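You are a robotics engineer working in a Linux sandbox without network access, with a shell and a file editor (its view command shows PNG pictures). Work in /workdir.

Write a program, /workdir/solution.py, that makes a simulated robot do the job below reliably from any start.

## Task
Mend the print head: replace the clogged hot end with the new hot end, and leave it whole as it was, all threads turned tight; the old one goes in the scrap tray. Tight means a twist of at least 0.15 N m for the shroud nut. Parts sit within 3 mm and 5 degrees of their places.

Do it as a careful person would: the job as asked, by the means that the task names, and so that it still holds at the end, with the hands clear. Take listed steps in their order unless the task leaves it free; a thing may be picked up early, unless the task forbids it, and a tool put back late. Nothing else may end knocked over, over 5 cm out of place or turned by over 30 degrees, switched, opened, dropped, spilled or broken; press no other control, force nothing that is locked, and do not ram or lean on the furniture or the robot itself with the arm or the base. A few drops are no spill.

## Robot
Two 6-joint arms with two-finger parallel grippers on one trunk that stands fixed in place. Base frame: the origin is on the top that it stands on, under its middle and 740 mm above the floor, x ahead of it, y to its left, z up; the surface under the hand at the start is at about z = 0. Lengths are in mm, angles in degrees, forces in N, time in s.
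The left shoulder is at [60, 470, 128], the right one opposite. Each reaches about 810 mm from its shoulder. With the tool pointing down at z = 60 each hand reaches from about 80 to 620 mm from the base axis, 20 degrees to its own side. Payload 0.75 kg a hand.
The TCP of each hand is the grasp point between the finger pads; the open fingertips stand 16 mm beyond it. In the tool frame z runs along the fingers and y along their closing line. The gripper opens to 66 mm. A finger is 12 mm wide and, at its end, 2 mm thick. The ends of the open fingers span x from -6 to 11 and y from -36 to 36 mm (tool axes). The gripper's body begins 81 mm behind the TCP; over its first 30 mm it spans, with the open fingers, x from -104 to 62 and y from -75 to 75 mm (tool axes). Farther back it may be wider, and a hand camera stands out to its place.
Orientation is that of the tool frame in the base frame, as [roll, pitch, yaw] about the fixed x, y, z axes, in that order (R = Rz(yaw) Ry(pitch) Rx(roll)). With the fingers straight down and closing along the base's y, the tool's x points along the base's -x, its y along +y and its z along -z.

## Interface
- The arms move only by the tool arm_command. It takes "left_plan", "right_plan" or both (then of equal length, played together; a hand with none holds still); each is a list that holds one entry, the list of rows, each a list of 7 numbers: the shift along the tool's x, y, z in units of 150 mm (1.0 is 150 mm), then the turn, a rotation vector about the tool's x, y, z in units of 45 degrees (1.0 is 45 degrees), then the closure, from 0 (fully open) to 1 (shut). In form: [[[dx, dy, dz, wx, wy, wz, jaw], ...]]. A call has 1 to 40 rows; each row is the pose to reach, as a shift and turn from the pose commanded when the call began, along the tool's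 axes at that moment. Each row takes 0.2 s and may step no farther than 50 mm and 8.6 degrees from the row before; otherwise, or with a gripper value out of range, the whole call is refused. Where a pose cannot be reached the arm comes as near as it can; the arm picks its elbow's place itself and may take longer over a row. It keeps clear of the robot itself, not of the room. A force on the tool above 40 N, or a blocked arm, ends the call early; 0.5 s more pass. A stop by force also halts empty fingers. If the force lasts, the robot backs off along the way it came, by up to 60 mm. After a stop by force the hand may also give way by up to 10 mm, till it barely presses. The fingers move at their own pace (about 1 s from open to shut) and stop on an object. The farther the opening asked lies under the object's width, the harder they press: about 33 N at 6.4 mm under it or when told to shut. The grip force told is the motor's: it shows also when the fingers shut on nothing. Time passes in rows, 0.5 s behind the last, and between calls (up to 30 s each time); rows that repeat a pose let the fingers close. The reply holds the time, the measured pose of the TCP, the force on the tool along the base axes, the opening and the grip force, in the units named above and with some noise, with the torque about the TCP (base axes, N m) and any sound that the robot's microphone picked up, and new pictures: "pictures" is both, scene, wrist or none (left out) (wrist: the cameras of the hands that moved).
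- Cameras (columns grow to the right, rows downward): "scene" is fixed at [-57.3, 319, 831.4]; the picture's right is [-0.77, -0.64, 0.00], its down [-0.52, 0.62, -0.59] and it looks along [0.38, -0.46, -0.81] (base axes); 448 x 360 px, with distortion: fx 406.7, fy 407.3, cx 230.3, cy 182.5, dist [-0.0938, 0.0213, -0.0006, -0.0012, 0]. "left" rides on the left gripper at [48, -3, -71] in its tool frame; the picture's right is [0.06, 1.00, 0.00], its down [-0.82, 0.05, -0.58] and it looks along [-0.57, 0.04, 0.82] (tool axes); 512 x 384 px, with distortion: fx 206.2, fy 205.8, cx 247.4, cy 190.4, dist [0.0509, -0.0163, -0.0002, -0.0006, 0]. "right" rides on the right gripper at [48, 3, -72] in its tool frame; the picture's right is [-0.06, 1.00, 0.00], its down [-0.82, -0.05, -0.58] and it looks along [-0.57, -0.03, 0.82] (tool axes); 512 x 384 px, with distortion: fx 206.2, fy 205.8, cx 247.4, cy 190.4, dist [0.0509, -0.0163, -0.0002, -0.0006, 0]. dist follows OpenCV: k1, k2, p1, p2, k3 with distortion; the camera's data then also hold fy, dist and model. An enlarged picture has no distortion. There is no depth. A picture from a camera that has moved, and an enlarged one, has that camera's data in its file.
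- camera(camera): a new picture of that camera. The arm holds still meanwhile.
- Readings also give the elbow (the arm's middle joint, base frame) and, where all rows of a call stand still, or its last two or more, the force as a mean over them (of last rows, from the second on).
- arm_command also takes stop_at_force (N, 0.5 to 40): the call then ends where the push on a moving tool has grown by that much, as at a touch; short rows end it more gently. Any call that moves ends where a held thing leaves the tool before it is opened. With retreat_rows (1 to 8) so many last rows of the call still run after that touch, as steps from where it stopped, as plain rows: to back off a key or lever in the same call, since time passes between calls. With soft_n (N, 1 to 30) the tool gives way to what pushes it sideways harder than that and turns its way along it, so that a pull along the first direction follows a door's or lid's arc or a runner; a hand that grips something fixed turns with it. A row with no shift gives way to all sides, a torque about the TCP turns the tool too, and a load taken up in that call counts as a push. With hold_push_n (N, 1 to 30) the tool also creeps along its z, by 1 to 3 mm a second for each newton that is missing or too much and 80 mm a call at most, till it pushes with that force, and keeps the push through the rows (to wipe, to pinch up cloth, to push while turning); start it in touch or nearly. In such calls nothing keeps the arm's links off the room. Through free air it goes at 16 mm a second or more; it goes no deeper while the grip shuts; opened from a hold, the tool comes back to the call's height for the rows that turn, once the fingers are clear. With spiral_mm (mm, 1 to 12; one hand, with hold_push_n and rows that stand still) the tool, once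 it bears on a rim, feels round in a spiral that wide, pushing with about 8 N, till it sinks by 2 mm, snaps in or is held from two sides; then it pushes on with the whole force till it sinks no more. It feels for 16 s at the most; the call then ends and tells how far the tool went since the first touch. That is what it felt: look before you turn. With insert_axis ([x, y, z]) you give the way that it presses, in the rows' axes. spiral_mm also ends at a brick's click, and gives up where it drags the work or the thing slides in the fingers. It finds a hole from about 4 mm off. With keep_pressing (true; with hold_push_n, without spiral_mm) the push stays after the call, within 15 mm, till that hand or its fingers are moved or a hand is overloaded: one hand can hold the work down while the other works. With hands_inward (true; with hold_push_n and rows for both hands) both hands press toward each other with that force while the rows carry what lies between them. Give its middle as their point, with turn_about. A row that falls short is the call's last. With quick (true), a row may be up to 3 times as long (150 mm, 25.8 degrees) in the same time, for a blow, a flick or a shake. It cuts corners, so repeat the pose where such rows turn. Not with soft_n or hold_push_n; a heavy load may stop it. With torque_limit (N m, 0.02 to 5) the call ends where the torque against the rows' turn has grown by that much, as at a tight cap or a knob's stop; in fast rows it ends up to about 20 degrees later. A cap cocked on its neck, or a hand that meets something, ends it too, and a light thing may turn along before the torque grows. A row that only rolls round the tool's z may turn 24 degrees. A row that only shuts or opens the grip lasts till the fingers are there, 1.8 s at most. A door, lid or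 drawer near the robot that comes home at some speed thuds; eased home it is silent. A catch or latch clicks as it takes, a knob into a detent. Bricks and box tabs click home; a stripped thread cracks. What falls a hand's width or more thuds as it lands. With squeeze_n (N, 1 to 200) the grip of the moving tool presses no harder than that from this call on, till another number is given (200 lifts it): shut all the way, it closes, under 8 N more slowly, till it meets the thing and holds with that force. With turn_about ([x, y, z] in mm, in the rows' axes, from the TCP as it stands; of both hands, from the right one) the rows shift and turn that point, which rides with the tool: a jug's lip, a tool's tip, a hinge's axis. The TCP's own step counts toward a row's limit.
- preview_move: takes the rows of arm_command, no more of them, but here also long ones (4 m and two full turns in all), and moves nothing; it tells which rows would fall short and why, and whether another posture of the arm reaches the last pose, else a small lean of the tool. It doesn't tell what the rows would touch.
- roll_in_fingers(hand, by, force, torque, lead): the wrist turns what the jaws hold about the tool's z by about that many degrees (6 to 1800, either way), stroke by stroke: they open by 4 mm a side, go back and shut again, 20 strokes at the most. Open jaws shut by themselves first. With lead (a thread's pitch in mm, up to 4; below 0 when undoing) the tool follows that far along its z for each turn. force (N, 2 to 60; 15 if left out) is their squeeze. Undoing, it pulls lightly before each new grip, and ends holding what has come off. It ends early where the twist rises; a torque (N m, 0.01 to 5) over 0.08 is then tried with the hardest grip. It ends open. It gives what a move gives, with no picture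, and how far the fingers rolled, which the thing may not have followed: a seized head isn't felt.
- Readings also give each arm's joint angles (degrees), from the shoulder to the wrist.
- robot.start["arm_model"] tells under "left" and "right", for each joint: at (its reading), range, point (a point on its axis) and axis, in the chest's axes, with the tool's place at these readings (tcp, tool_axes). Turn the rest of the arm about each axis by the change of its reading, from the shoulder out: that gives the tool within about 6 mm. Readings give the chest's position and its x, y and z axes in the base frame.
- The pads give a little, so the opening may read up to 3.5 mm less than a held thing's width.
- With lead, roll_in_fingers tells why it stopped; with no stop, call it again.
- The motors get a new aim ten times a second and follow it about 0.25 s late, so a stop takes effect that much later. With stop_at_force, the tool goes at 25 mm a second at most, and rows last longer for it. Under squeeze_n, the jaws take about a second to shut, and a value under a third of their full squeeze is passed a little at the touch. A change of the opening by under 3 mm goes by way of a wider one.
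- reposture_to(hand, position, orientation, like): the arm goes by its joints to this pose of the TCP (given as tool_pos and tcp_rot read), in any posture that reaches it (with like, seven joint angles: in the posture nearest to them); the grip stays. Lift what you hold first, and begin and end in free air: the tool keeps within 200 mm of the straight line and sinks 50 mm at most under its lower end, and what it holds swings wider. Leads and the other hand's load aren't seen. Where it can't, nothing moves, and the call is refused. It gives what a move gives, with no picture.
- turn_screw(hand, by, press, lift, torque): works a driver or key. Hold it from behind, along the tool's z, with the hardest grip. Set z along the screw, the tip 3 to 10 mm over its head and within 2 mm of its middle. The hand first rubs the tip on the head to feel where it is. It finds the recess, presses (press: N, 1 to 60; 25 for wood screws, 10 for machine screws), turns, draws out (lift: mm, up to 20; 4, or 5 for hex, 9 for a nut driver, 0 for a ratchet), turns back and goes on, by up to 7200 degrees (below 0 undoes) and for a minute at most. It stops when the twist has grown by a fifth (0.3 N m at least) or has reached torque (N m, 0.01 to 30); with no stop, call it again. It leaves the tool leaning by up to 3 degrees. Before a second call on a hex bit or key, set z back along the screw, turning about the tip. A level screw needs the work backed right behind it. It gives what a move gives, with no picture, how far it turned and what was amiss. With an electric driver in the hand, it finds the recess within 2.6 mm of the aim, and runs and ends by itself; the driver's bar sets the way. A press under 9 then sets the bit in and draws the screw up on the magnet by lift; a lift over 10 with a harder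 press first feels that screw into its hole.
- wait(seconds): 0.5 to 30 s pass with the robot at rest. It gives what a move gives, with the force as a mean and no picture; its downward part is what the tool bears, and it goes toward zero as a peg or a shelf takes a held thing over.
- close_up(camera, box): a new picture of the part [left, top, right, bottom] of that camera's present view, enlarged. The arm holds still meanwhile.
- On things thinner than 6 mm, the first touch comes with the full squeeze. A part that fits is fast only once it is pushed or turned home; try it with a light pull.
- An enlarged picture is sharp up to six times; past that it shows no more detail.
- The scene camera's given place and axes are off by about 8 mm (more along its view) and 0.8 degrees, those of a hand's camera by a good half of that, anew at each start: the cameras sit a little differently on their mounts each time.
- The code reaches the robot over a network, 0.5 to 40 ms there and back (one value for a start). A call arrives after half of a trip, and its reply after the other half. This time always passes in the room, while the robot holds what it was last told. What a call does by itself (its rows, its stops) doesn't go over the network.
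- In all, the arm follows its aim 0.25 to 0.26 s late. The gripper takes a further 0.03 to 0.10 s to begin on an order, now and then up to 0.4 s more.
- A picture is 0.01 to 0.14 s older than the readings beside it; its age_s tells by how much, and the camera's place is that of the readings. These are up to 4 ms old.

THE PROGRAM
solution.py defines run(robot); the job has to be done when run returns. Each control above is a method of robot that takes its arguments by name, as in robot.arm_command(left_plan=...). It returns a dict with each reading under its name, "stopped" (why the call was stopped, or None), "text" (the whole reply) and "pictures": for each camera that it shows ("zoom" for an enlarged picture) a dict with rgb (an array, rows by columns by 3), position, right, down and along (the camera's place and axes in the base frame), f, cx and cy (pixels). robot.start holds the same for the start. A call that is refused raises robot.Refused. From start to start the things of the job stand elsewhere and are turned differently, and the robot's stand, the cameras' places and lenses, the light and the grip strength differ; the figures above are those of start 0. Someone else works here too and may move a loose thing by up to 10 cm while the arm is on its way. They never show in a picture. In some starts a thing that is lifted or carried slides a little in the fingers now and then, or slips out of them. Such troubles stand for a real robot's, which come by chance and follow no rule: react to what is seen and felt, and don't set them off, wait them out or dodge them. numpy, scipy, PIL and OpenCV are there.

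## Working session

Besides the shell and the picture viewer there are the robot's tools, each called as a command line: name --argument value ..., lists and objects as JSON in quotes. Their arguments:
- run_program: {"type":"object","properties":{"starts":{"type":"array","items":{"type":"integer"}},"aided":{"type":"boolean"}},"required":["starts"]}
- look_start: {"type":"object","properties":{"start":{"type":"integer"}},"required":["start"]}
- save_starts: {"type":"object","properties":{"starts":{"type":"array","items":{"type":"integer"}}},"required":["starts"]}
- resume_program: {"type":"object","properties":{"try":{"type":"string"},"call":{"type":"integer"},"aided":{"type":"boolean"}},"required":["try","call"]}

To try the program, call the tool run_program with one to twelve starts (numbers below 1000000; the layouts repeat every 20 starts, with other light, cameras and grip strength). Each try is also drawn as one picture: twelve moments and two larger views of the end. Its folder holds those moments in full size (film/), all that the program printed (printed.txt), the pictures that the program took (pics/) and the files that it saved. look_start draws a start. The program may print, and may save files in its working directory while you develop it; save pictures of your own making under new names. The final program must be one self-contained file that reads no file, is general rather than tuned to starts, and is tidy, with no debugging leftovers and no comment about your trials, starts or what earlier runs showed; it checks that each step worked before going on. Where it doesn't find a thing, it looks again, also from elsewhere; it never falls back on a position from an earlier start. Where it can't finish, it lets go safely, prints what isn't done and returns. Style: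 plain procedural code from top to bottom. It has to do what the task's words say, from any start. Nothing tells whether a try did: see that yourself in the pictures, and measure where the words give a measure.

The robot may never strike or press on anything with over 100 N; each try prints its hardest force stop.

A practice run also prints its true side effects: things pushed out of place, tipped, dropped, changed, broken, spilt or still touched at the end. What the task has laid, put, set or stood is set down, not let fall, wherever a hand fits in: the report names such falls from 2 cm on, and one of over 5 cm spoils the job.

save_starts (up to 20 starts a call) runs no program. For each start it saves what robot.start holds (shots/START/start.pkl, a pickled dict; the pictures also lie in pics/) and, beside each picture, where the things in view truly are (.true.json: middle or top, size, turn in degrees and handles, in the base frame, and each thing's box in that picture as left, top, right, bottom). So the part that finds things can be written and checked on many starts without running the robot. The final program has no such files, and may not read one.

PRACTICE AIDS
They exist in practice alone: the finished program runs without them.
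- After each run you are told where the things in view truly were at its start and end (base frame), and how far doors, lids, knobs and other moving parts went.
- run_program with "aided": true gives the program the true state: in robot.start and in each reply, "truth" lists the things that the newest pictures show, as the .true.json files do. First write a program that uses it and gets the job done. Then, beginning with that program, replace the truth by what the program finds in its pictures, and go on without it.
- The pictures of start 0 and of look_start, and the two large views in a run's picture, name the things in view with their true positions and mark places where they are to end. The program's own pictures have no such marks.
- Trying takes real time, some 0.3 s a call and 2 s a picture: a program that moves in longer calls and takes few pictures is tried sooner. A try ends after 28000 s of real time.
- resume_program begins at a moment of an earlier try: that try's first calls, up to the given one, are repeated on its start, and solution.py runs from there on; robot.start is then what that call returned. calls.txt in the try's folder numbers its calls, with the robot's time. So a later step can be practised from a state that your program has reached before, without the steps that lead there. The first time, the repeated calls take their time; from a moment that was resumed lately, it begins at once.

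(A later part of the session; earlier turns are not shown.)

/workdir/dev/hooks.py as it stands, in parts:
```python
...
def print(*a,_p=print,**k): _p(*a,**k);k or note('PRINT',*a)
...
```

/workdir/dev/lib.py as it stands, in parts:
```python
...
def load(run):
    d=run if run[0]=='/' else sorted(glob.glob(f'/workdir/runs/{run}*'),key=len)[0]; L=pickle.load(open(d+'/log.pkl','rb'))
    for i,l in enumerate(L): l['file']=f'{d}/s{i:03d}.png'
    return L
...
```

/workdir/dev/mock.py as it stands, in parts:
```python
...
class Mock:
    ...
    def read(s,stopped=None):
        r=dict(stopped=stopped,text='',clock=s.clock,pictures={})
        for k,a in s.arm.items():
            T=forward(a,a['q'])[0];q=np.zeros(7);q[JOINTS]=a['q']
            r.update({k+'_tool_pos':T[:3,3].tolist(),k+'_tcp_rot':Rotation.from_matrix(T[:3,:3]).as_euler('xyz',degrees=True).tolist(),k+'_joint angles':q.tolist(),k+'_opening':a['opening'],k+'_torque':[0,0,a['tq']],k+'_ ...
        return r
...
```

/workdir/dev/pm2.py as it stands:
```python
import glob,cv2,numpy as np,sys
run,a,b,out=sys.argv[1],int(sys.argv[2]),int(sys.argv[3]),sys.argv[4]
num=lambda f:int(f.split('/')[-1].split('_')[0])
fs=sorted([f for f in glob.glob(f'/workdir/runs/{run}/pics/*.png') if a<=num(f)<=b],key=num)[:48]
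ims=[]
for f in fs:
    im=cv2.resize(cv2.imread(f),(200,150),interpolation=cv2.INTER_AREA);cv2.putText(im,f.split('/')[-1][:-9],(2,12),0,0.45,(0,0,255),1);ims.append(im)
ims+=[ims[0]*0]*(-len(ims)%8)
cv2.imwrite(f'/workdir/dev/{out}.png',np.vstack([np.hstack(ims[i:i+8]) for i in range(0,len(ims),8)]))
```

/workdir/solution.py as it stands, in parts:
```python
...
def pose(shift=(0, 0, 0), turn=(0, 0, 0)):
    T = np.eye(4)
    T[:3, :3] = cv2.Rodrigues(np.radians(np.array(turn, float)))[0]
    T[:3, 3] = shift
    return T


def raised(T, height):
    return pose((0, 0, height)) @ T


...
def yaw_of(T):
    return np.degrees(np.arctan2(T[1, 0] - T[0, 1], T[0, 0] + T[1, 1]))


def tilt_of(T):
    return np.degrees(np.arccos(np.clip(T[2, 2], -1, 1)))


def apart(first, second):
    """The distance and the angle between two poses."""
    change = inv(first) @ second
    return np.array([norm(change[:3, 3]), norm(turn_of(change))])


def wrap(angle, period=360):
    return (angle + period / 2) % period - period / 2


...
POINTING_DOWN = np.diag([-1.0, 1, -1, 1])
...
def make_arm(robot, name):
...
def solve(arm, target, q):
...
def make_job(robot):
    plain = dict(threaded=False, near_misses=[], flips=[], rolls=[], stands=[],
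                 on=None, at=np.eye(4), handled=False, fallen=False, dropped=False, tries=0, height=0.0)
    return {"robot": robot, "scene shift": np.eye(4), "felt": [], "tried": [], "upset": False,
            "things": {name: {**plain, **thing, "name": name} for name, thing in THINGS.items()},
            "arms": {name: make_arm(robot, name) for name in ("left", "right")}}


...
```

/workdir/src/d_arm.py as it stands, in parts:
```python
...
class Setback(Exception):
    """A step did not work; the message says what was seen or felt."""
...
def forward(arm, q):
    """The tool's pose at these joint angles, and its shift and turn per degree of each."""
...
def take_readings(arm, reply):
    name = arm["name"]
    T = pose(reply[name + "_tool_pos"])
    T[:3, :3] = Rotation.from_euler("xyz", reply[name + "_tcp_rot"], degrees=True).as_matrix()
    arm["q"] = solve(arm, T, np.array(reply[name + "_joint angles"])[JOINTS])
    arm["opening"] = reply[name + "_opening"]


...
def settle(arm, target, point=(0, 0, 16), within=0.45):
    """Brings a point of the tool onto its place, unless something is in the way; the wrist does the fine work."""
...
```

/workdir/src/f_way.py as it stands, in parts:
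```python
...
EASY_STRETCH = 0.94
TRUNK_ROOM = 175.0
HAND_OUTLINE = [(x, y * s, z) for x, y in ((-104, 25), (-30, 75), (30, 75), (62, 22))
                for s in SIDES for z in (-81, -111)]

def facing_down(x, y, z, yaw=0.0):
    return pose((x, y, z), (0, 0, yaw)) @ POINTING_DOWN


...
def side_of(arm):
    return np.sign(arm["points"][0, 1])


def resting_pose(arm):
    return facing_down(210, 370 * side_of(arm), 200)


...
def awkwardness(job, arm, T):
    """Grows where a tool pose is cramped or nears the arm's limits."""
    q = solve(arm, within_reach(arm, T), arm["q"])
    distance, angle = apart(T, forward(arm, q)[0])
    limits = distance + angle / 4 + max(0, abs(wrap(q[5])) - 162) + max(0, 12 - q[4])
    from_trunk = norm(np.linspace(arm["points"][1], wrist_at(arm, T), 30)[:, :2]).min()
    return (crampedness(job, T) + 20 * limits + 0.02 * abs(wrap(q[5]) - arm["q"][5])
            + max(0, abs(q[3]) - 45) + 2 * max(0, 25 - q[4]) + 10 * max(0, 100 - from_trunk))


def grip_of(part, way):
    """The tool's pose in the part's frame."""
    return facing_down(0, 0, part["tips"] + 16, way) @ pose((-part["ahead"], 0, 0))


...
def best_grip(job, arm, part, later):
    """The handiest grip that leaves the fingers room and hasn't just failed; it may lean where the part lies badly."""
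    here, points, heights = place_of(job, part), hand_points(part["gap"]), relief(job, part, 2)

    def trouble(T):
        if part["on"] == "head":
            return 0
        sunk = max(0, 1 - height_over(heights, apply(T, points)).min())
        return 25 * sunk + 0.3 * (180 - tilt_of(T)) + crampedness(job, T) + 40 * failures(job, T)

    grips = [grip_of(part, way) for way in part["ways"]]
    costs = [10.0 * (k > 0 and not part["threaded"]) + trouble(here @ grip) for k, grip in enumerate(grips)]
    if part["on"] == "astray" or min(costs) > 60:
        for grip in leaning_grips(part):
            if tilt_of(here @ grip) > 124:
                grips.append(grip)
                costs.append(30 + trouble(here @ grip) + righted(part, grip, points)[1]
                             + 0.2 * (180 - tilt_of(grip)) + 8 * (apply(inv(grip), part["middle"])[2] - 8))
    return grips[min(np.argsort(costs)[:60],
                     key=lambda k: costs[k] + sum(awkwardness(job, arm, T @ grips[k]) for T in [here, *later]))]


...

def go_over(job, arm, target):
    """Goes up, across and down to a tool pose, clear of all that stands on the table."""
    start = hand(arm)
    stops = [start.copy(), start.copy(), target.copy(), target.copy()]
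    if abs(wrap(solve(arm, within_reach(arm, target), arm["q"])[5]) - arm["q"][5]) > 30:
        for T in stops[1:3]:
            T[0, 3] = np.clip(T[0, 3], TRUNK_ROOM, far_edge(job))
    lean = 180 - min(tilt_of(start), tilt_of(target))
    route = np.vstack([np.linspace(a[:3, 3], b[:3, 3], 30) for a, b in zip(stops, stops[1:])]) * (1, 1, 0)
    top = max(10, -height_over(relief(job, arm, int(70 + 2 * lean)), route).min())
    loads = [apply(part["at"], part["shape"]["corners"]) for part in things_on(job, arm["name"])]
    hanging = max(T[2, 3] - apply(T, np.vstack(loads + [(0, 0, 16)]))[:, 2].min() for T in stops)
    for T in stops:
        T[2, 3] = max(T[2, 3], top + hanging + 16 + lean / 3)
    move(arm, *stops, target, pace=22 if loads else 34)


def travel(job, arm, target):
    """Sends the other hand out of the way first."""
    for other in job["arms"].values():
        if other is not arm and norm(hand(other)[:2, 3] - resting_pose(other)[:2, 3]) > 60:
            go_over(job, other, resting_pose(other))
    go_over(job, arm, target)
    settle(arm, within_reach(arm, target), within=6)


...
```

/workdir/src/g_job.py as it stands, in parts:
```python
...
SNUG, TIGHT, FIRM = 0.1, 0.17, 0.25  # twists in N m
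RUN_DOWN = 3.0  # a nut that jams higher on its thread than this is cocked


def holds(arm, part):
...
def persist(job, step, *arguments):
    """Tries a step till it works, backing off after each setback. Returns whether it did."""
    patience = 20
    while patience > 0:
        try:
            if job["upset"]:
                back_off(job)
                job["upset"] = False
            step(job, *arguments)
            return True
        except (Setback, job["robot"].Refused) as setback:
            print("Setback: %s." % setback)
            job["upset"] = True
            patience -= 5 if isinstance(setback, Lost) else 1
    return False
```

View /workdir/dev/m1.png

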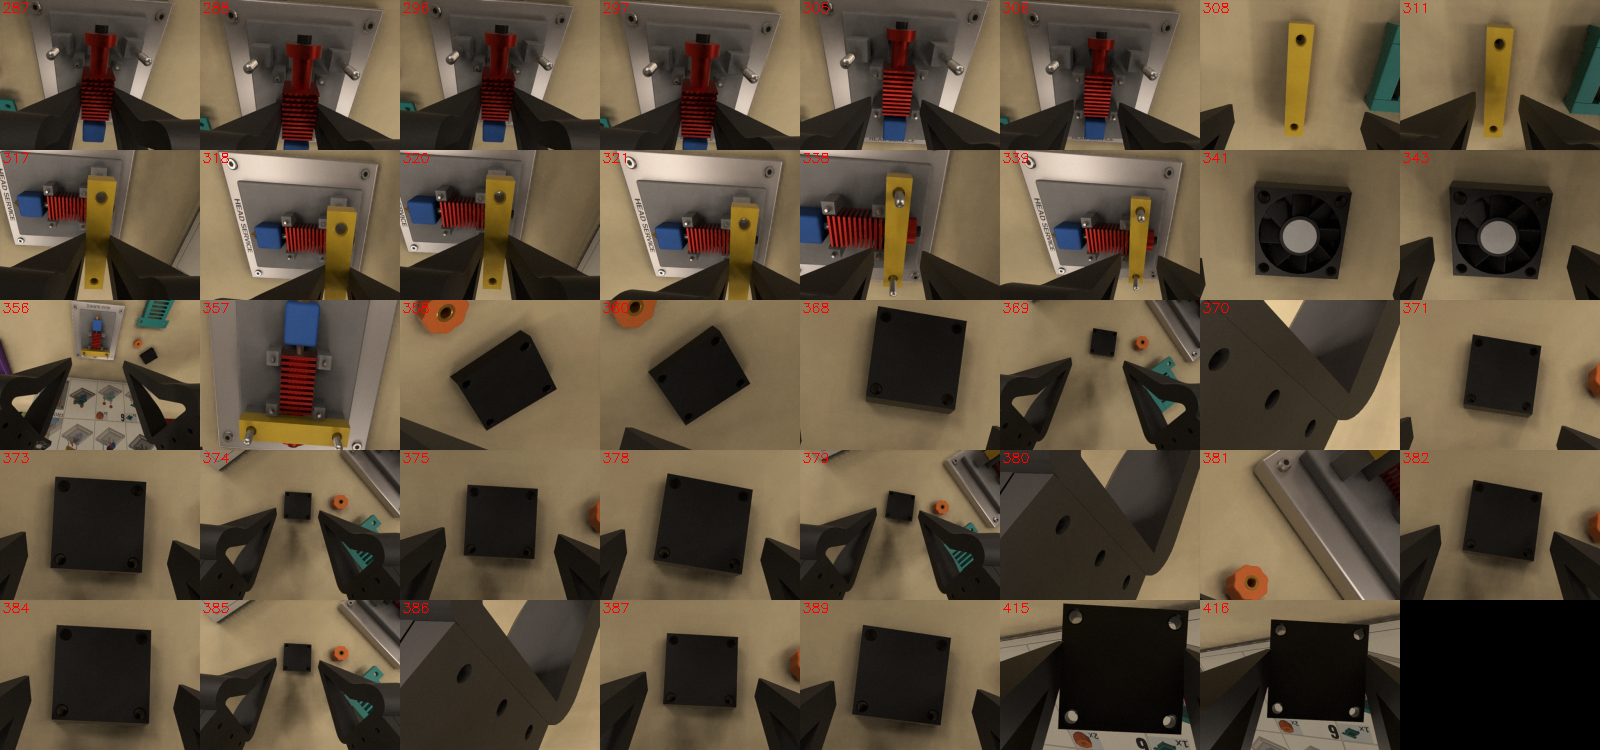

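View /workdir/dev/m2.png

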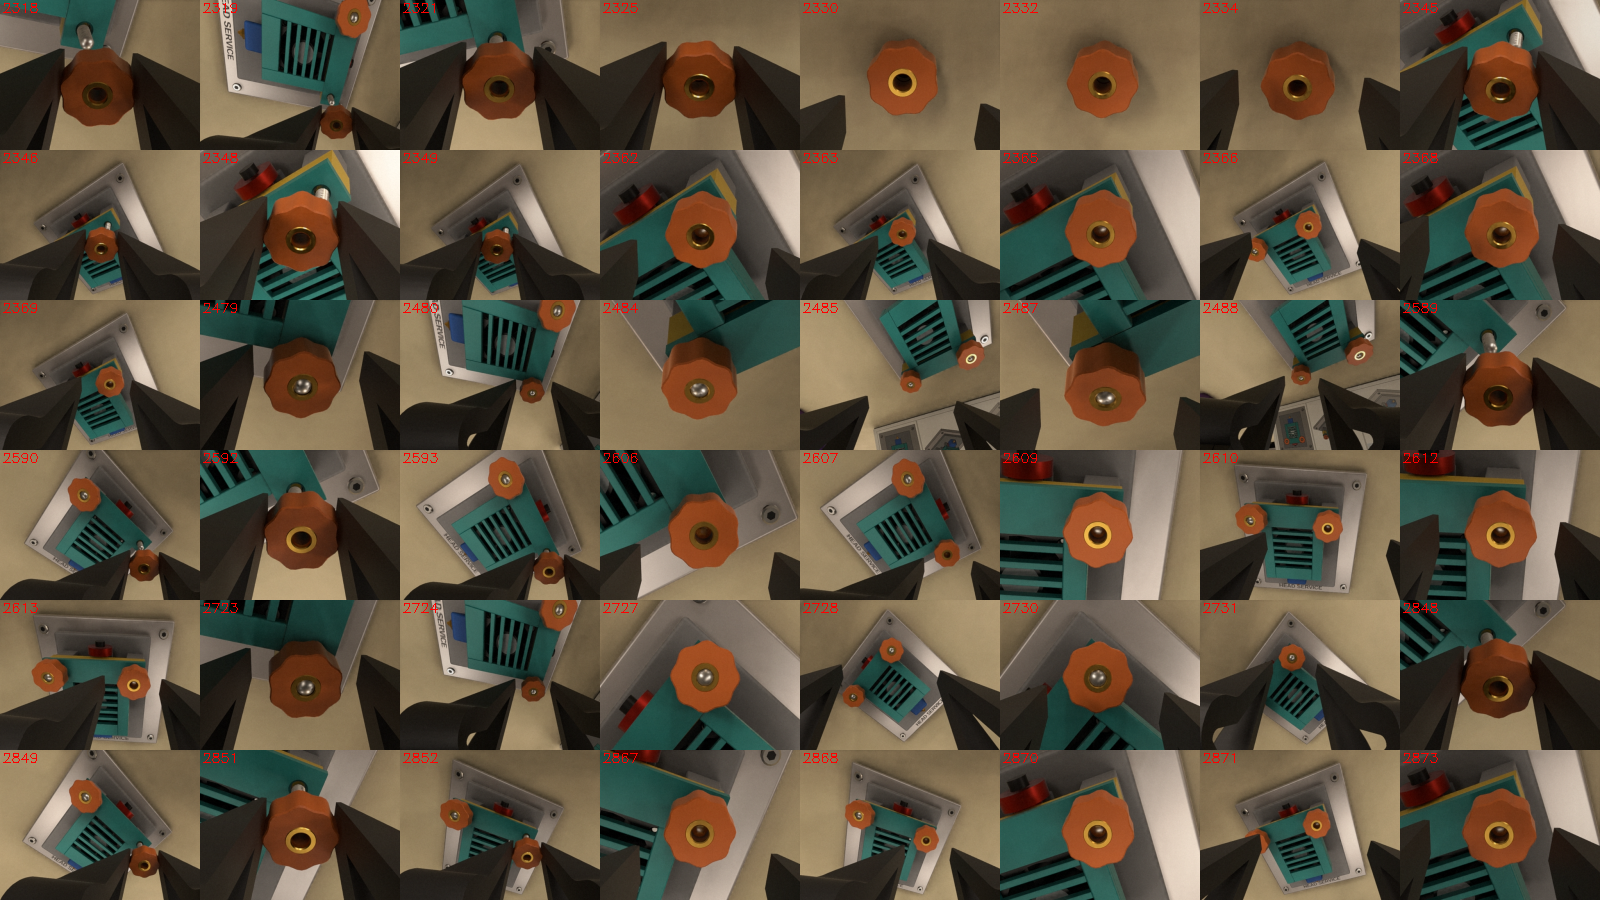

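View /workdir/dev/m3.png

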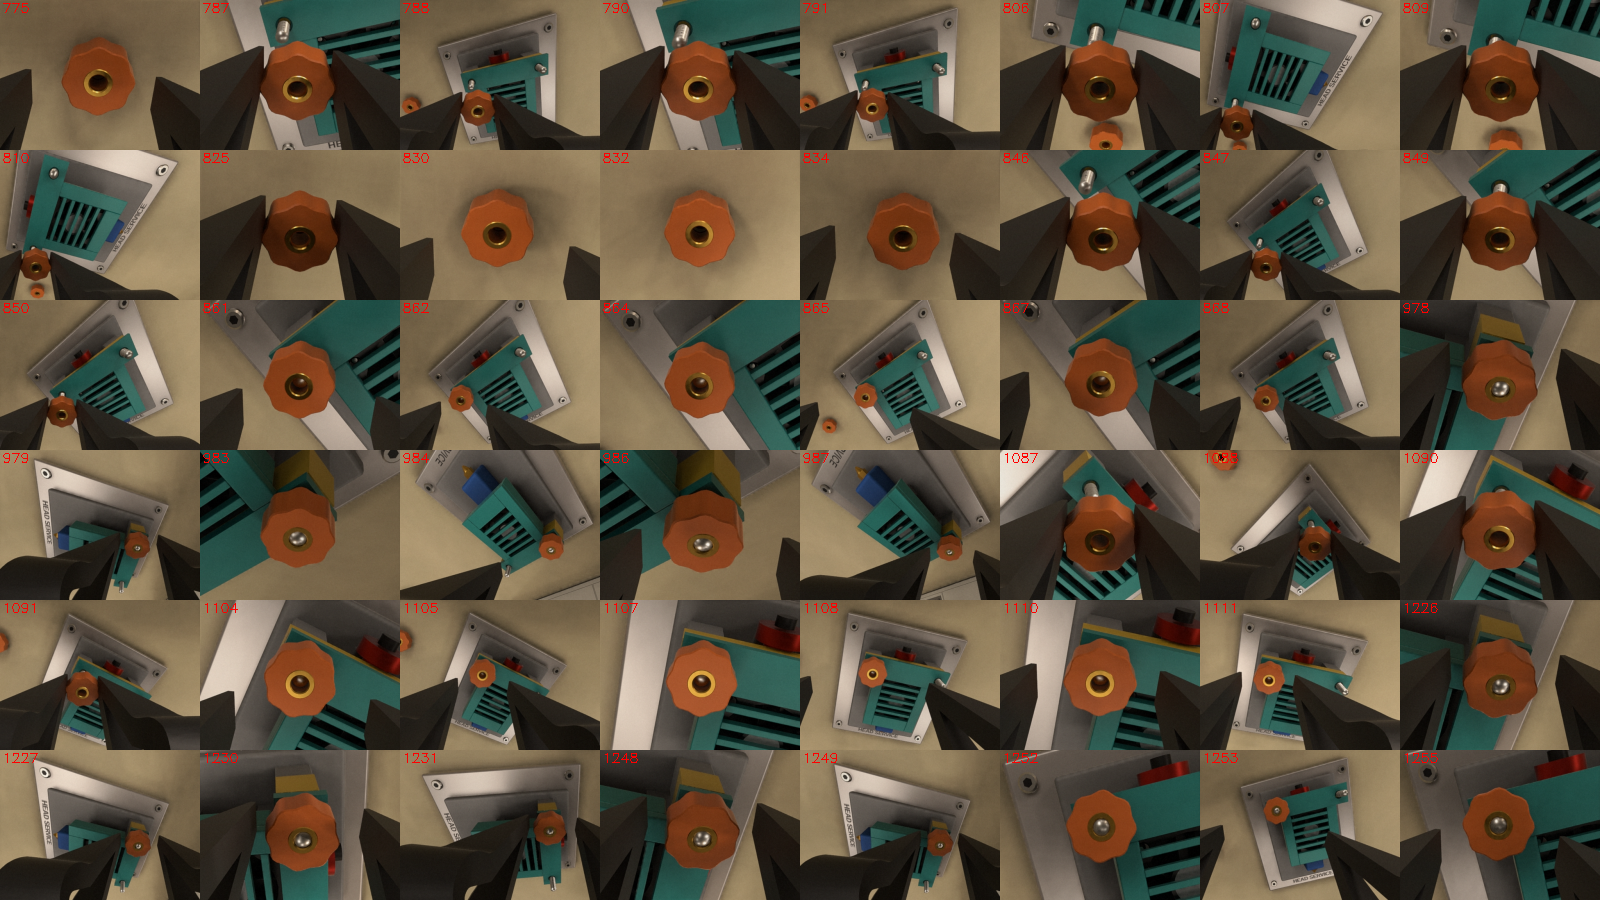

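```bash
cd /workdir && cat > dev/t60.py <<'E'
import sys,json,glob,pickle,numpy as np
sys.path.insert(0,'/workdir')
from solution import *
d='/workdir/runs/'+sys.argv[1]
def given(f):
    j=json.load(open(f));T=np.eye(4);T[:3,:3]=Rotation.from_matrix(np.transpose([j['right'],j['down'],j['along']])).as_matrix();T[:3,3]=j['position'];return T
class F: start=pickle.load(open('/workdir/shots/310/start.pkl','rb'))
arm=make_arm(F,'left')
num=lambda f:int(f.split('/')[-1].split('_')[0])
last=-99
for f in sorted(glob.glob(d+'/pics/*zoom.json'),key=num):
    n=num(f)
    if not int(sys.argv[2])<=n<=int(sys.argv[3]) or n-last<int(sys.argv[4]): continue
    G=given(f)
    if G[2,3]>600: continue
    last=n
    T=G@inv(arm['mount']); q=solve(arm,T,arm['q'])
    print(n,T[:3,3].round(0),'lean',np.degrees(T[:2,2]).round(1),'yaw',round(yaw_of(T@POINTING_DOWN)),'q',q.round(0))
E
python3 dev/t60.py 046_start331 285 900 5; python3 dev/t60.py 046_start331 900 5300 60
```

```text
285 [274.  56.  80.] lean [ 0.3 -1.2] yaw 178 q [ 63.  24.  85.   0.  70. 241.]
296 [276.  58.  67.] lean [ 0.3 -1. ] yaw 179 q [ 62.  25.  86.   0.  68. 241.]
305 [275.  59.  73.] lean [ 0.2 -1. ] yaw 178 q [ 62.  25.  86.   0.  69. 240.]
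311 [121. 175.  43.] lean [ 0.7 -1.3] yaw -91 q [ 79.   0. 128.  -1.  50. -12.]
317 [306.  55. 115.] lean [ 0.6 -1.5] yaw -92 q [ 59.  25.  76.   0.  77. -32.]
338 [308.  57.  91.] lean [ 0.2 -2. ] yaw -92 q [ 59.  26.  79.   1.  73. -33.]
343 [310. 233.  37.] lean [ 0.7 -0.9] yaw -136 q [ 43.   8. 119.   0.  52. -93.]
356 [276.  62. 176.] lean [ 0.7 -0.9] yaw -1 q [62. 20. 73. -0. 86. 61.]
368 [287. 269.  50.] lean [ 25.7 -22.3] yaw 140 q [ 42. -14. 152.  -5.   6. 187.]
373 [302. 247.  40.] lean [ 25.4 -23.2] yaw 135 q [ 43.  -7. 149.  -6.   2. 183.]
378 [303. 251.  36.] lean [ 27.6 -25.5] yaw 142 q [ 42.  -6. 152. 174.   6.  10.]
384 [302. 246.  34.] lean [ 27.1 -26.4] yaw 134 q [ 42.  -6. 152. 167.   8.   9.]
389 [301. 245.  40.] lean [ 25.  -23.1] yaw 140 q [ 43.  -7. 148.  -8.   3. 191.]
415 [316. 279.  58.] lean [ 39.5 -28.7] yaw -43 q [  37.   -7.  162. -175.   33.  172.]
421 [297. 300.  40.] lean [ 41.2 -29. ] yaw -41 q [  37.   -1.  169. -175.   50.  174.]
437 [371. 236.  67.] lean [-18.3  22.4] yaw 139 q [ 40.  32.  80.  -6.  98. 179.]
444 [353. 248.  45.] lean [-24.6  27.7] yaw 137 q [ 40.  37.  80.  -6. 103. 178.]
458 [291. 298.  68.] lean [ 28.2 -17. ] yaw 117 q [ 40. -21. 152. -21.  15. 176.]
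463 [308. 282.  55.] lean [ 27.9 -19.1] yaw 115 q [ 39. -14. 150. -20.   8. 172.]
476 [307. 288.  83.] lean [ 27.  -15.9] yaw -57 q [ 40. -19. 146. -14.  21.  -5.]
481 [324. 273.  93.] lean [ 9.1 -1.8] yaw -49 q [ 39.  -4. 123.  -5.  54.  -6.]
509 [315. 274. 173.] lean [3.6 5. ] yaw -3 q [ 41.  -6. 108.  -6.  79.  40.]
516 [315. 272. 171.] lean [3.2 4.8] yaw -92 q [ 41.  -5. 107.  -6.  79. -49.]
522 [312. 273. 170.] lean [3.  4.7] yaw 178 q [ 42.  -6. 108.  -6.  79. 221.]
527 [315. 302. 197.] lean [3.3 4.4] yaw 178 q [ 37. -10. 107.  -6.  83. 215.]
534 [313. 284. 173.] lean [3.  4.7] yaw -2 q [ 40.  -7. 109.  -6.  79.  39.]
541 [310. 284. 170.] lean [2.7 4.8] yaw -92 q [ 40.  -7. 110.  -6.  79. -51.]
547 [310. 283. 169.] lean [2.8 4.6] yaw 178 q [ 40.  -7. 110.  -5.  78. 220.]
554 [200. 136. 289.] lean [5.  3.5] yaw 1 q [ 70.   3.  75.  -6. 104.  70.]
559 [274. 232.  63.] lean [28. 37.] yaw 52 q [ 72.  22. 112. -41.  87. 142.]
575 [297. 308.  42.] lean [ 27.1 -18.2] yaw 122 q [ 35. -15. 155.  -5.   6. 161.]
586 [102. 172.  40.] lean [  5.8 -33.6] yaw 85 q [ 83. -12. 154. -35.   3. 202.]
598 [299. 316.  43.] lean [26.4 -9.3] yaw 81 q [ 40. -14. 151. -32.  19. 148.]
604 [108. 168.  43.] lean [ 21.7 -27.7] yaw 124 q [ 98.  -8. 149. -70.  28. 282.]
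609 [ 96. 184.  44.] lean [ 19.2 -26. ] yaw 124 q [ 99. -11. 150. -58.  28. 272.]
614 [119. 149.  34.] lean [3.5 1.4] yaw -60 q [ 82.   7. 122.  -5.  53.  25.]
633 [267.  65.  85.] lean [4.4 1.5] yaw 173 q [ 65.  22.  87.  -5.  70. 239.]
645 [267.  61.  74.] lean [4.1 1.7] yaw 177 q [ 65.  24.  87.  -5.  69. 244.]
658 [265.  59.  90.] lean [4.2 1.8] yaw 177 q [ 65.  23.  85.  -5.  72. 244.]
663 [202. 196.  44.] lean [3.7 1.3] yaw 175 q [ 65.   2. 126.  -5.  52. 243.]
675 [276.  63.  91.] lean [4.1 2.2] yaw 175 q [ 64.  24.  83.  -5.  73. 240.]
694 [273.  58.  88.] lean [4.1 1.9] yaw 175 q [ 65.  24.  83.  -5.  73. 241.]
699 [143. 105.  68.] lean [4.2 0.4] yaw 160 q [ 80.  10. 109.  -5.  61. 242.]
709 [ 61. 116.  55.] lean [  7.2 -28.3] yaw 10 q [ 95.  -4. 137. -29.  20. 130.]
722 [124.  95.  51.] lean [ 2.7 15.2] yaw -176 q [ 83.  22.  96.  -5.  77. -92.]
729 [104.  83.  35.] lean [ 3.4 14.9] yaw 179 q [ 86.  25.  95.  -5.  75. 267.]
735 [ 37. 107.  59.] lean [ 16.2 -28.8] yaw 120 q [107.  -1. 134. -53.  32. 269.]
740 [39. 96. 61.] lean [ 17.1 -28.7] yaw -60 q [106.   1. 132. -52.  33.  88.]
753 [ 68. 113.  52.] lean [ 11.1 -18.2] yaw -171 q [ 96.   1. 129. -23.  35. -58.]
766 [175. 185.  52.] lean [  9.6 -18.7] yaw 179 q [ 70. -10. 141.  -5.  28. 253.]
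771 [172. 192.  54.] lean [  9.9 -19.1] yaw 176 q [ 70. -12. 142.  -6.  28. 250.]
787 [299.  84. 112.] lean [4.7 0.7] yaw 161 q [ 60.  20.  85.  -5.  73. 222.]
806 [300.  87. 108.] lean [4.5 1.1] yaw 98 q [ 60.  20.  86.  -5.  73. 159.]
825 [188. 224.  50.] lean [3.7 1.1] yaw 95 q [ 65.  -4. 132.  -5.  52. 163.]
830 [186. 224.  56.] lean [3.6 0.9] yaw 93 q [ 66.  -5. 132.  -4.  53. 161.]
846 [296.  84. 109.] lean [3.7 2.5] yaw 138 q [ 60.  21.  84.  -5.  75. 199.]
861 [300.  86. 112.] lean [3.4 3.1] yaw 136 q [ 60.  21.  83.  -5.  77. 197.]
867 [304.  92. 102.] lean [3.9 2.1] yaw 140 q [ 59.  21.  86.  -5.  73. 200.]
978 [306.  90.  74.] lean [3.9 2.1] yaw -77 q [ 59.  23.  88.  -5.  69. -17.]
1087 [303.  89. 106.] lean [ 6.8 -0.3] yaw -137 q [ 60.  19.  89.  -6.  69. -75.]
1226 [306.  88.  75.] lean [4.3 2.5] yaw -78 q [ 59.  23.  87.  -5.  69. -17.]
1369 [302.  90. 109.] lean [7.2 0.3] yaw -138 q [ 60.  18.  88.  -7.  70. -76.]
1505 [305.  89.  76.] lean [4.5 3.1] yaw -78 q [ 60.  23.  87.  -6.  70. -17.]
1566 [301.  32. 129.] lean [4.5 2.2] yaw 141 q [ 63.  30.  66.  -5.  84. 205.]
1684 [305.  31.  76.] lean [4.8 2. ] yaw -80 q [ 63.  32.  72.  -5.  75. -16.]
1791 [304.  34. 104.] lean [9.1 0.6] yaw -141 q [ 64.  28.  74.  -9.  74. -75.]
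1948 [305.  29.  75.] lean [4.2 1.7] yaw -80 q [ 63.  33.  72.  -5.  75. -16.]
2071 [304.  32. 107.] lean [ 6.9 -1.5] yaw -139 q [ 63.  28.  74.  -6.  74. -75.]
2210 [306.  30.  75.] lean [4.4 1.9] yaw -80 q [ 63.  33.  72.  -5.  75. -16.]
2318 [305.  29. 106.] lean [6.5 4.2] yaw -80 q [ 64.  32.  66.  -8.  82. -15.]
2479 [306.  31.  75.] lean [4.5 2. ] yaw -80 q [ 63.  33.  72.  -5.  75. -16.]
2589 [302.  30. 109.] lean [ 7.  -0.1] yaw -140 q [ 64.  29.  72.  -6.  76. -75.]
2723 [305.  30.  75.] lean [4.2 2.1] yaw -80 q [ 63.  33.  71.  -5.  76. -16.]
2848 [303.  33. 106.] lean [ 7.1 -1.2] yaw -139 q [ 63.  28.  74.  -6.  74. -74.]
2983 [305.  31.  75.] lean [4.1 2. ] yaw -80 q [ 63.  33.  72.  -5.  76. -16.]
3089 [302.  29. 107.] lean [ 6.3 -0.2] yaw -140 q [ 63.  29.  72.  -6.  76. -75.]
3227 [306.  30.  75.] lean [4.6 2.4] yaw -80 q [ 63.  33.  71.  -5.  76. -16.]
3346 [303.  33. 109.] lean [ 6.8 -1.3] yaw -139 q [ 63.  27.  74.  -6.  74. -75.]
3484 [305.  31.  76.] lean [4.1 1.8] yaw -80 q [ 63.  33.  72.  -5.  76. -16.]
3590 [305.  32. 107.] lean [8.3 0.4] yaw -140 q [ 64.  28.  73.  -8.  75. -75.]
3752 [306.  31.  75.] lean [4.2 2. ] yaw -80 q [ 63.  33.  72.  -5.  76. -16.]
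3857 [302.  30. 106.] lean [6.  0.3] yaw -139 q [ 63.  29.  71.  -6.  77. -74.]
3995 [306.  31.  74.] lean [4.2 2.5] yaw -80 q [ 63.  33.  71.  -5.  76. -16.]
4120 [303.  32. 108.] lean [ 7.  -1.6] yaw -140 q [ 63.  27.  74.  -6.  74. -75.]
4257 [305.  30.  75.] lean [4.4 1.9] yaw -80 q [ 63.  33.  72.  -5.  75. -16.]
4365 [301.  30. 108.] lean [6.4 0.1] yaw -140 q [ 64.  29.  72.  -6.  77. -75.]
4503 [305.  30.  75.] lean [4.2 2.3] yaw -80 q [ 63.  33.  71.  -5.  76. -16.]
4625 [303.  32. 108.] lean [ 7.1 -1.3] yaw -139 q [ 63.  28.  74.  -6.  74. -74.]
4764 [305.  32.  75.] lean [4.2 2.1] yaw -80 q [ 63.  32.  72.  -5.  75. -16.]
4886 [301.  31. 110.] lean [ 7.2 -1.4] yaw -140 q [ 64.  27.  74.  -6.  74. -75.]
4946 [305.  32. 106.] lean [4.5 2.1] yaw 145 q [ 63.  31.  69.  -5.  80. 209.]
5082 [306.  30.  75.] lean [4.6 1.9] yaw -80 q [ 63.  33.  72.  -5.  75. -16.]
5193 [302.  30. 106.] lean [7.  0.2] yaw -140 q [ 64.  29.  72.  -7.  76. -75.]
```

```bash
cd /workdir && python3 dev/pm2.py 046_start331 590 790 m1; grep -rh "out of reach" runs/*/printed.txt | cut -c1-420 | sort | uniq -c | sort -rn | head -8; grep -rh "torque" runs/00*/printed.txt runs/01*/printed.txt | grep -i "stop" | cut -c1-330 | head -4
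```

```text
      1 left hand out of reach, approached as far as the arm can: row 3 (row 3: the arm would meet the robot's body; short by 5.0 mm and 0.0 degrees)
chest axes: [[1.0, 0.0, 0.0], [0.0, 1.0, 0.0], [0.0, 0.0, 1.0]] dict_keys(['stopped', 'text', 'clock', 'left_tool_pos', 'left_tcp_rot', 'left_wrist_force', 'left_torque', 'left_opening', 'left_finger_force', 'left_joint angles', 'left_elbow', 'right_tool_pos', 'right_tcp_rot', 'right_wrist_force', 'right_torque', 'right_opening'
```

View /workdir/dev/m1.png

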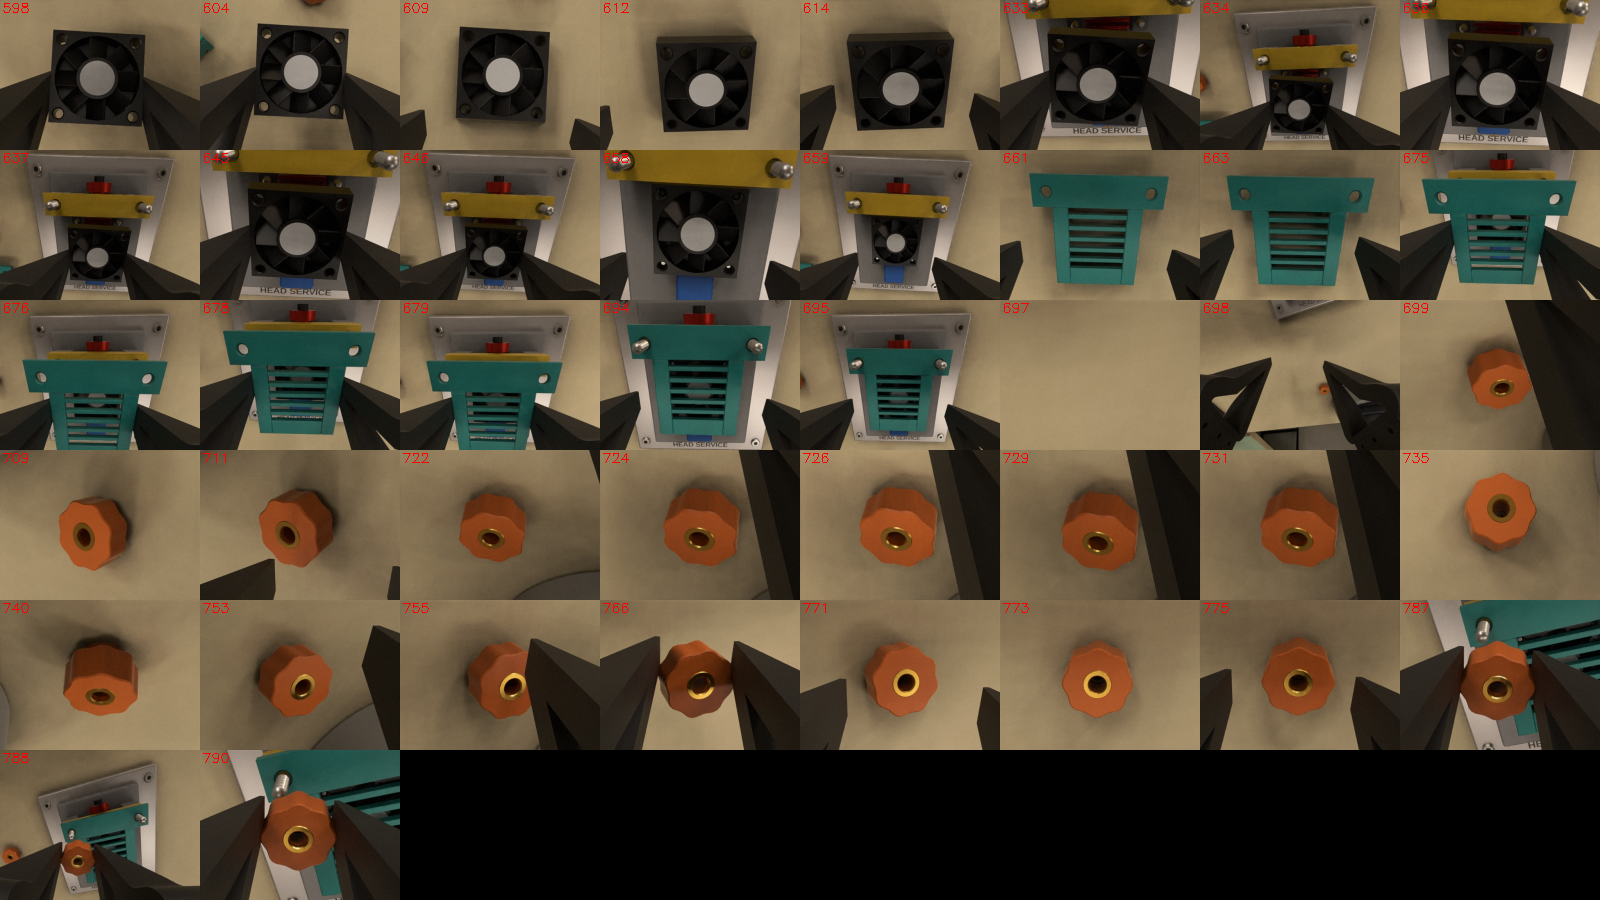

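```bash
cd /workdir && python3 - <<'E'
import re
def sub(f,a,b):
    s=open(f).read(); assert s.count(a)==1,(f,a); open(f,'w').write(s.replace(a,b))
sub('src/d_arm.py','''    arm["opening"] = reply[name + "_opening"]
''','''    arm["opening"], arm["clock"] = reply[name + "_opening"], reply["clock"]
''')
sub('src/f_way.py','''TRUNK_ROOM = 175.0
''','''TRUNK_ROOM = 175.0
FLIPPED = 110.0  # the forearm's roll beyond which the wrist bends the wrong way
''')
sub('src/f_way.py','''    limits = distance + angle / 4 + max(0, abs(wrap(q[5])) - 162) + max(0, 12 - q[4])
''','''    limits = distance + angle / 4 + max(0, abs(wrap(q[5])) - 162) + max(0, 12 - q[4]) + max(0, abs(q[3]) - FLIPPED)
''')
sub('src/f_way.py','''    return grips[min(np.argsort(costs)[:60],
                     key=lambda k: costs[k] + sum(awkwardness(job, arm, T @ grips[k]) for T in [here, *later]))]
''','''    return grips[min(np.argsort(costs)[:60], key=lambda k: costs[k] + effort(grips[k]))]
''')
sub('src/f_way.py','''    grips = [grip_of(part, way) for way in part["ways"]]
    costs =''','''    def effort(grip):
        return sum(awkwardness(job, arm, T @ grip) for T in ([here, *later] if tilt_of(grip) > 165 else [here]))

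    grips = [grip_of(part, way) for way in part["ways"]]
    costs =''')
sub('src/f_way.py','''def travel(job, arm, target):''','''def unwind(job, arm):
    """Turns the wrist back, in free air, if it has flipped over while nearly straight. Returns whether it had."""
    if abs(arm["q"][3]) < FLIPPED:
        return False
    clear = raised(resting_pose(arm), 50)
    go_over(job, arm, clear)
    aim = solve(arm, clear, np.r_[arm["q"][:3], 0, abs(arm["q"][4]), arm["q"][0]])
    reply = job["robot"].reposture_to(
        hand=arm["name"], position=clear[:3, 3].tolist(), like=np.insert(aim, 2, 0).tolist(),
        orientation=Rotation.from_matrix(clear[:3, :3]).as_euler("xyz", degrees=True).tolist())
    take_readings(arm, reply)
    arm["aim"] = arm["q"].copy() if reply["stopped"] else aim
    if reply["stopped"] or abs(arm["q"][3]) > FLIPPED:
        raise Setback("the %s wrist doesn't turn back" % arm["name"])
    return True


def travel(job, arm, target):''')
sub('src/f_way.py','''    go_over(job, arm, target)
    settle(arm, within_reach''','''    unwind(job, arm)
    go_over(job, arm, target)
    if unwind(job, arm):
        go_over(job, arm, target)
    settle(arm, within_reach''')
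sub('src/g_job.py','''RUN_DOWN = 3.0  # a nut that jams higher on its thread than this is cocked
''','''RUN_DOWN = 3.0  # a nut that jams higher on its thread than this is cocked
GIVING_UP = 2400.0  # seconds after which a failed step isn't tried again
''')
sub('src/g_job.py','''            patience -= 5 if isinstance(setback, Lost) else 1
''','''            patience -= 5 if isinstance(setback, Lost) else 1
            if step is not withdraw and max(arm["clock"] for arm in job["arms"].values()) > GIVING_UP:
                break
''')
E
cat src/[a-y]_*.py > dev/cand.py
cat > dev/t61.py <<'E'
import sys,pickle,importlib.util,numpy as np
class F: start=pickle.load(open('/workdir/shots/310/start.pkl','rb'))
for f in ('/workdir/old/solution_044.py','/workdir/dev/cand.py'):
    sp=importlib.util.spec_from_file_location('m',f);m=importlib.util.module_from_spec(sp);sp.loader.exec_module(m)
    job=m.make_job(F);arm=job['arms']['left'];th=job['things'];print(f,arm['limits'].tolist())
    th['head'].update(on='table',at=m.pose((307,60,0)))
    arm['q']=np.array([62.,20,73,0,86,61])
    for name,at in (('fan',m.pose((318,235,10),(0,0,48))@m.pose(turn=(180,0,0))),('fan',m.pose((220,200,10),(0,0,10))@m.pose(turn=(180,0,0))),('shroud',m.pose((250,200,17),(0,0,70))@m.pose(turn=(180,0,0)))):
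        p=th[name];p.update(on='astray',at=at,handled=True,fallen=True)
        g=m.best_grip(job,arm,p,[th['head']['at']@p['home']]);T=at@g
        print(name,'lean',round(180-m.tilt_of(T)),'q',m.solve(arm,T,arm['q']).round(0),'awk',round(m.awkwardness(job,arm,T)))
        p['on']=None
E
python3 dev/t61.py
cp dev/cand.py solution.py; cat >> solution.py <<'E'


def run(robot):
    job = make_job(robot)
    for arm in job["arms"].values():
        s = side_of(arm)
        travel(job, arm, raised(resting_pose(arm), 50))
        q = arm["q"].copy(); q[3] = 172 * s; q[4] *= -1; q[5] = wrap(q[5] + 180)
        T = forward(arm, q)[0]
        reply = robot.reposture_to(hand=arm["name"], position=T[:3, 3].tolist(), like=np.insert(q, 2, 0).tolist(),
                                   orientation=Rotation.from_matrix(T[:3, :3]).as_euler("xyz", degrees=True).tolist())
        take_readings(arm, reply); arm["aim"] = q
        print("flipped", arm["q"].round(1), reply["stopped"])
        target = facing_down(220, 100 * s, 150, 170 * s)
        go_over(job, arm, target)
        print("without unwinding", arm["q"].round(1), apart(hand(arm), target).round(1))
        travel(job, arm, target)
        print("with", arm["q"].round(1), apart(hand(arm), target).round(1), arm["clock"])
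    raise RuntimeError("end of the wrist test; this stub is not the solution")
E
```

```text
/workdir/old/solution_044.py [[-175.0, 175.0], [-104.0, 70.0], [2.0, 178.0], [-175.0, 175.0], [-105.0, 126.0], [-175.0, 175.0]]
fan lean 36 q [ 62.  21. 115. -38.  64. -47.] awk 2
fan lean 45 q [ 66.  34.  94. -10.  96. 169.] awk 137
shroud lean 36 q [ 70.  27. 103. -23.  80. -30.] awk 2
/workdir/dev/cand.py [[-175.0, 175.0], [-104.0, 70.0], [2.0, 178.0], [-175.0, 175.0], [-105.0, 126.0], [-175.0, 175.0]]
fan lean 54 q [ 68.  28. 111. -48.  77. 143.] awk 5
fan lean 36 q [ 41.  21. 114.  29.  72.  36.] awk 1
shroud lean 45 q [ 71.  31. 100. -26.  87. 152.] awk 2
```

run_program --starts '[325]' --aided true

```text
start 325: the program crashed; ended at 86 s after 19 calls; force stops 0; side effects: none; picture: runs/047_start325/film.png
truly, at the start (base frame, mm): new hot end middle [195.0, -86.0, 11.0], turned -82.0 degrees; neck clamp middle [207.0, 60.0, 43.0], turned -90.0 degrees; fan shroud middle [182.0, 60.0, 46.0], turned -90.0 degrees; shroud nut middle [207.0, 89.0, 62.0], turned -90.0 degrees; shroud nut middle [207.0, 31.0, 62.0], turned -90.0 degrees; clogged hot end middle [175.0, 60.0, 29.0], turned -90.0 degrees; scrap top [30.0, -167.0, 4.0], turned 147.0 degrees; leaflet middle [400.0, 5.0, 133.0], turned -94.0 degrees; scrap tray middle [30.0, -167.0, 12.0], turned 147.0 degrees
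truly, at the end (base frame, mm): new hot end middle [195.0, -86.0, 11.0], turned -82.0 degrees; neck clamp middle [207.0, 60.0, 43.0], turned -90.0 degrees; cooling fan middle [179.0, 60.0, 46.0], turned -90.0 degrees; fan shroud middle [182.0, 60.0, 46.0], turned -90.0 degrees; shroud nut middle [207.0, 89.0, 62.0], turned -90.0 degrees; shroud nut middle [207.0, 31.0, 62.0], turned -90.0 degrees; clogged hot end middle [175.0, 60.0, 29.0], turned -90.0 degrees; scrap top [30.0, -167.0, 4.0], turned 147.0 degrees; leaflet middle [400.0, 5.0, 133.0], turned -94.0 degrees; scrap tray middle [30.0, -167.0, 12.0], turned 147.0 degrees
flipped [  33.7  -33.1  117.   171.9  -96.8 -146.2] None
without unwinding [ 68.8  10.4  93.2 174.6 -77.5  58.8] [7.4 5.5]
with [  66.5    9.9   93.4   -0.    77.8 -123.4] [6.9 1.1] 41.1
flipped [  32.6  -34.   118.2 -171.7  -96.9 -147. ] None
without unwinding [  64.7   10.6   92.9 -175.   -77.4   54.5] [7.5 5.1]
with [  67.    10.2   93.3   -0.    77.6 -122.9] [7.9 1.1] 85.8
Traceback (most recent call last):
  File "solution.py", line 1590, in run
    raise RuntimeError("end of the wrist test; this stub is not the solution")
RuntimeError: end of the wrist test; this stub is not the solution
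```

```bash
cd /workdir && cp old/solution_044.py solution.py
```

```text
(no output)
```

```bash
cd /workdir && cat src/[a-y]_*.py > solution.py && cp solution.py old/solution_048.py && cp -r src old/src_048 && python3 -m py_compile solution.py && awk 'length>120' solution.py | wc -l && diff old/solution_044.py solution.py; md5sum solution.py; grep -c "def run" solution.py
```

```text
0
533c533
<     arm["opening"] = reply[name + "_opening"]
---
>     arm["opening"], arm["clock"] = reply[name + "_opening"], reply["clock"]
945a946
> FLIPPED = 110.0  # the forearm's roll beyond which the wrist bends the wrong way
1006c1007
<     limits = distance + angle / 4 + max(0, abs(wrap(q[5])) - 162) + max(0, 12 - q[4])
---
>     limits = distance + angle / 4 + max(0, abs(wrap(q[5])) - 162) + max(0, 12 - q[4]) + max(0, abs(q[3]) - FLIPPED)
1060a1062,1064
>     def effort(grip):
>         return sum(awkwardness(job, arm, T @ grip) for T in ([here, *later] if tilt_of(grip) > 165 else [here]))
> 
1069,1070c1073
<     return grips[min(np.argsort(costs)[:60],
<                      key=lambda k: costs[k] + sum(awkwardness(job, arm, T @ grips[k]) for T in [here, *later]))]
---
>     return grips[min(np.argsort(costs)[:60], key=lambda k: costs[k] + effort(grips[k]))]
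1113a1117,1133
> def unwind(job, arm):
>     """Turns the wrist back, in free air, if it has flipped over while nearly straight. Returns whether it had."""
>     if abs(arm["q"][3]) < FLIPPED:
>         return False
>     clear = raised(resting_pose(arm), 50)
>     go_over(job, arm, clear)
>     aim = solve(arm, clear, np.r_[arm["q"][:3], 0, abs(arm["q"][4]), arm["q"][0]])
>     reply = job["robot"].reposture_to(
>         hand=arm["name"], position=clear[:3, 3].tolist(), like=np.insert(aim, 2, 0).tolist(),
>         orientation=Rotation.from_matrix(clear[:3, :3]).as_euler("xyz", degrees=True).tolist())
>     take_readings(arm, reply)
>     arm["aim"] = arm["q"].copy() if reply["stopped"] else aim
>     if reply["stopped"] or abs(arm["q"][3]) > FLIPPED:
>         raise Setback("the %s wrist doesn't turn back" % arm["name"])
>     return True
> 
> 
1118a1139
>     unwind(job, arm)
1119a1141,1142
>     if unwind(job, arm):
>         go_over(job, arm, target)
1171a1195
> GIVING_UP = 2400.0  # seconds after which a failed step isn't tried again
1459a1484,1485
>             if step is not withdraw and max(arm["clock"] for arm in job["arms"].values()) > GIVING_UP:
>                 break
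0a6763280af97bc84b2dc29950eb5dc7  solution.py
1
```

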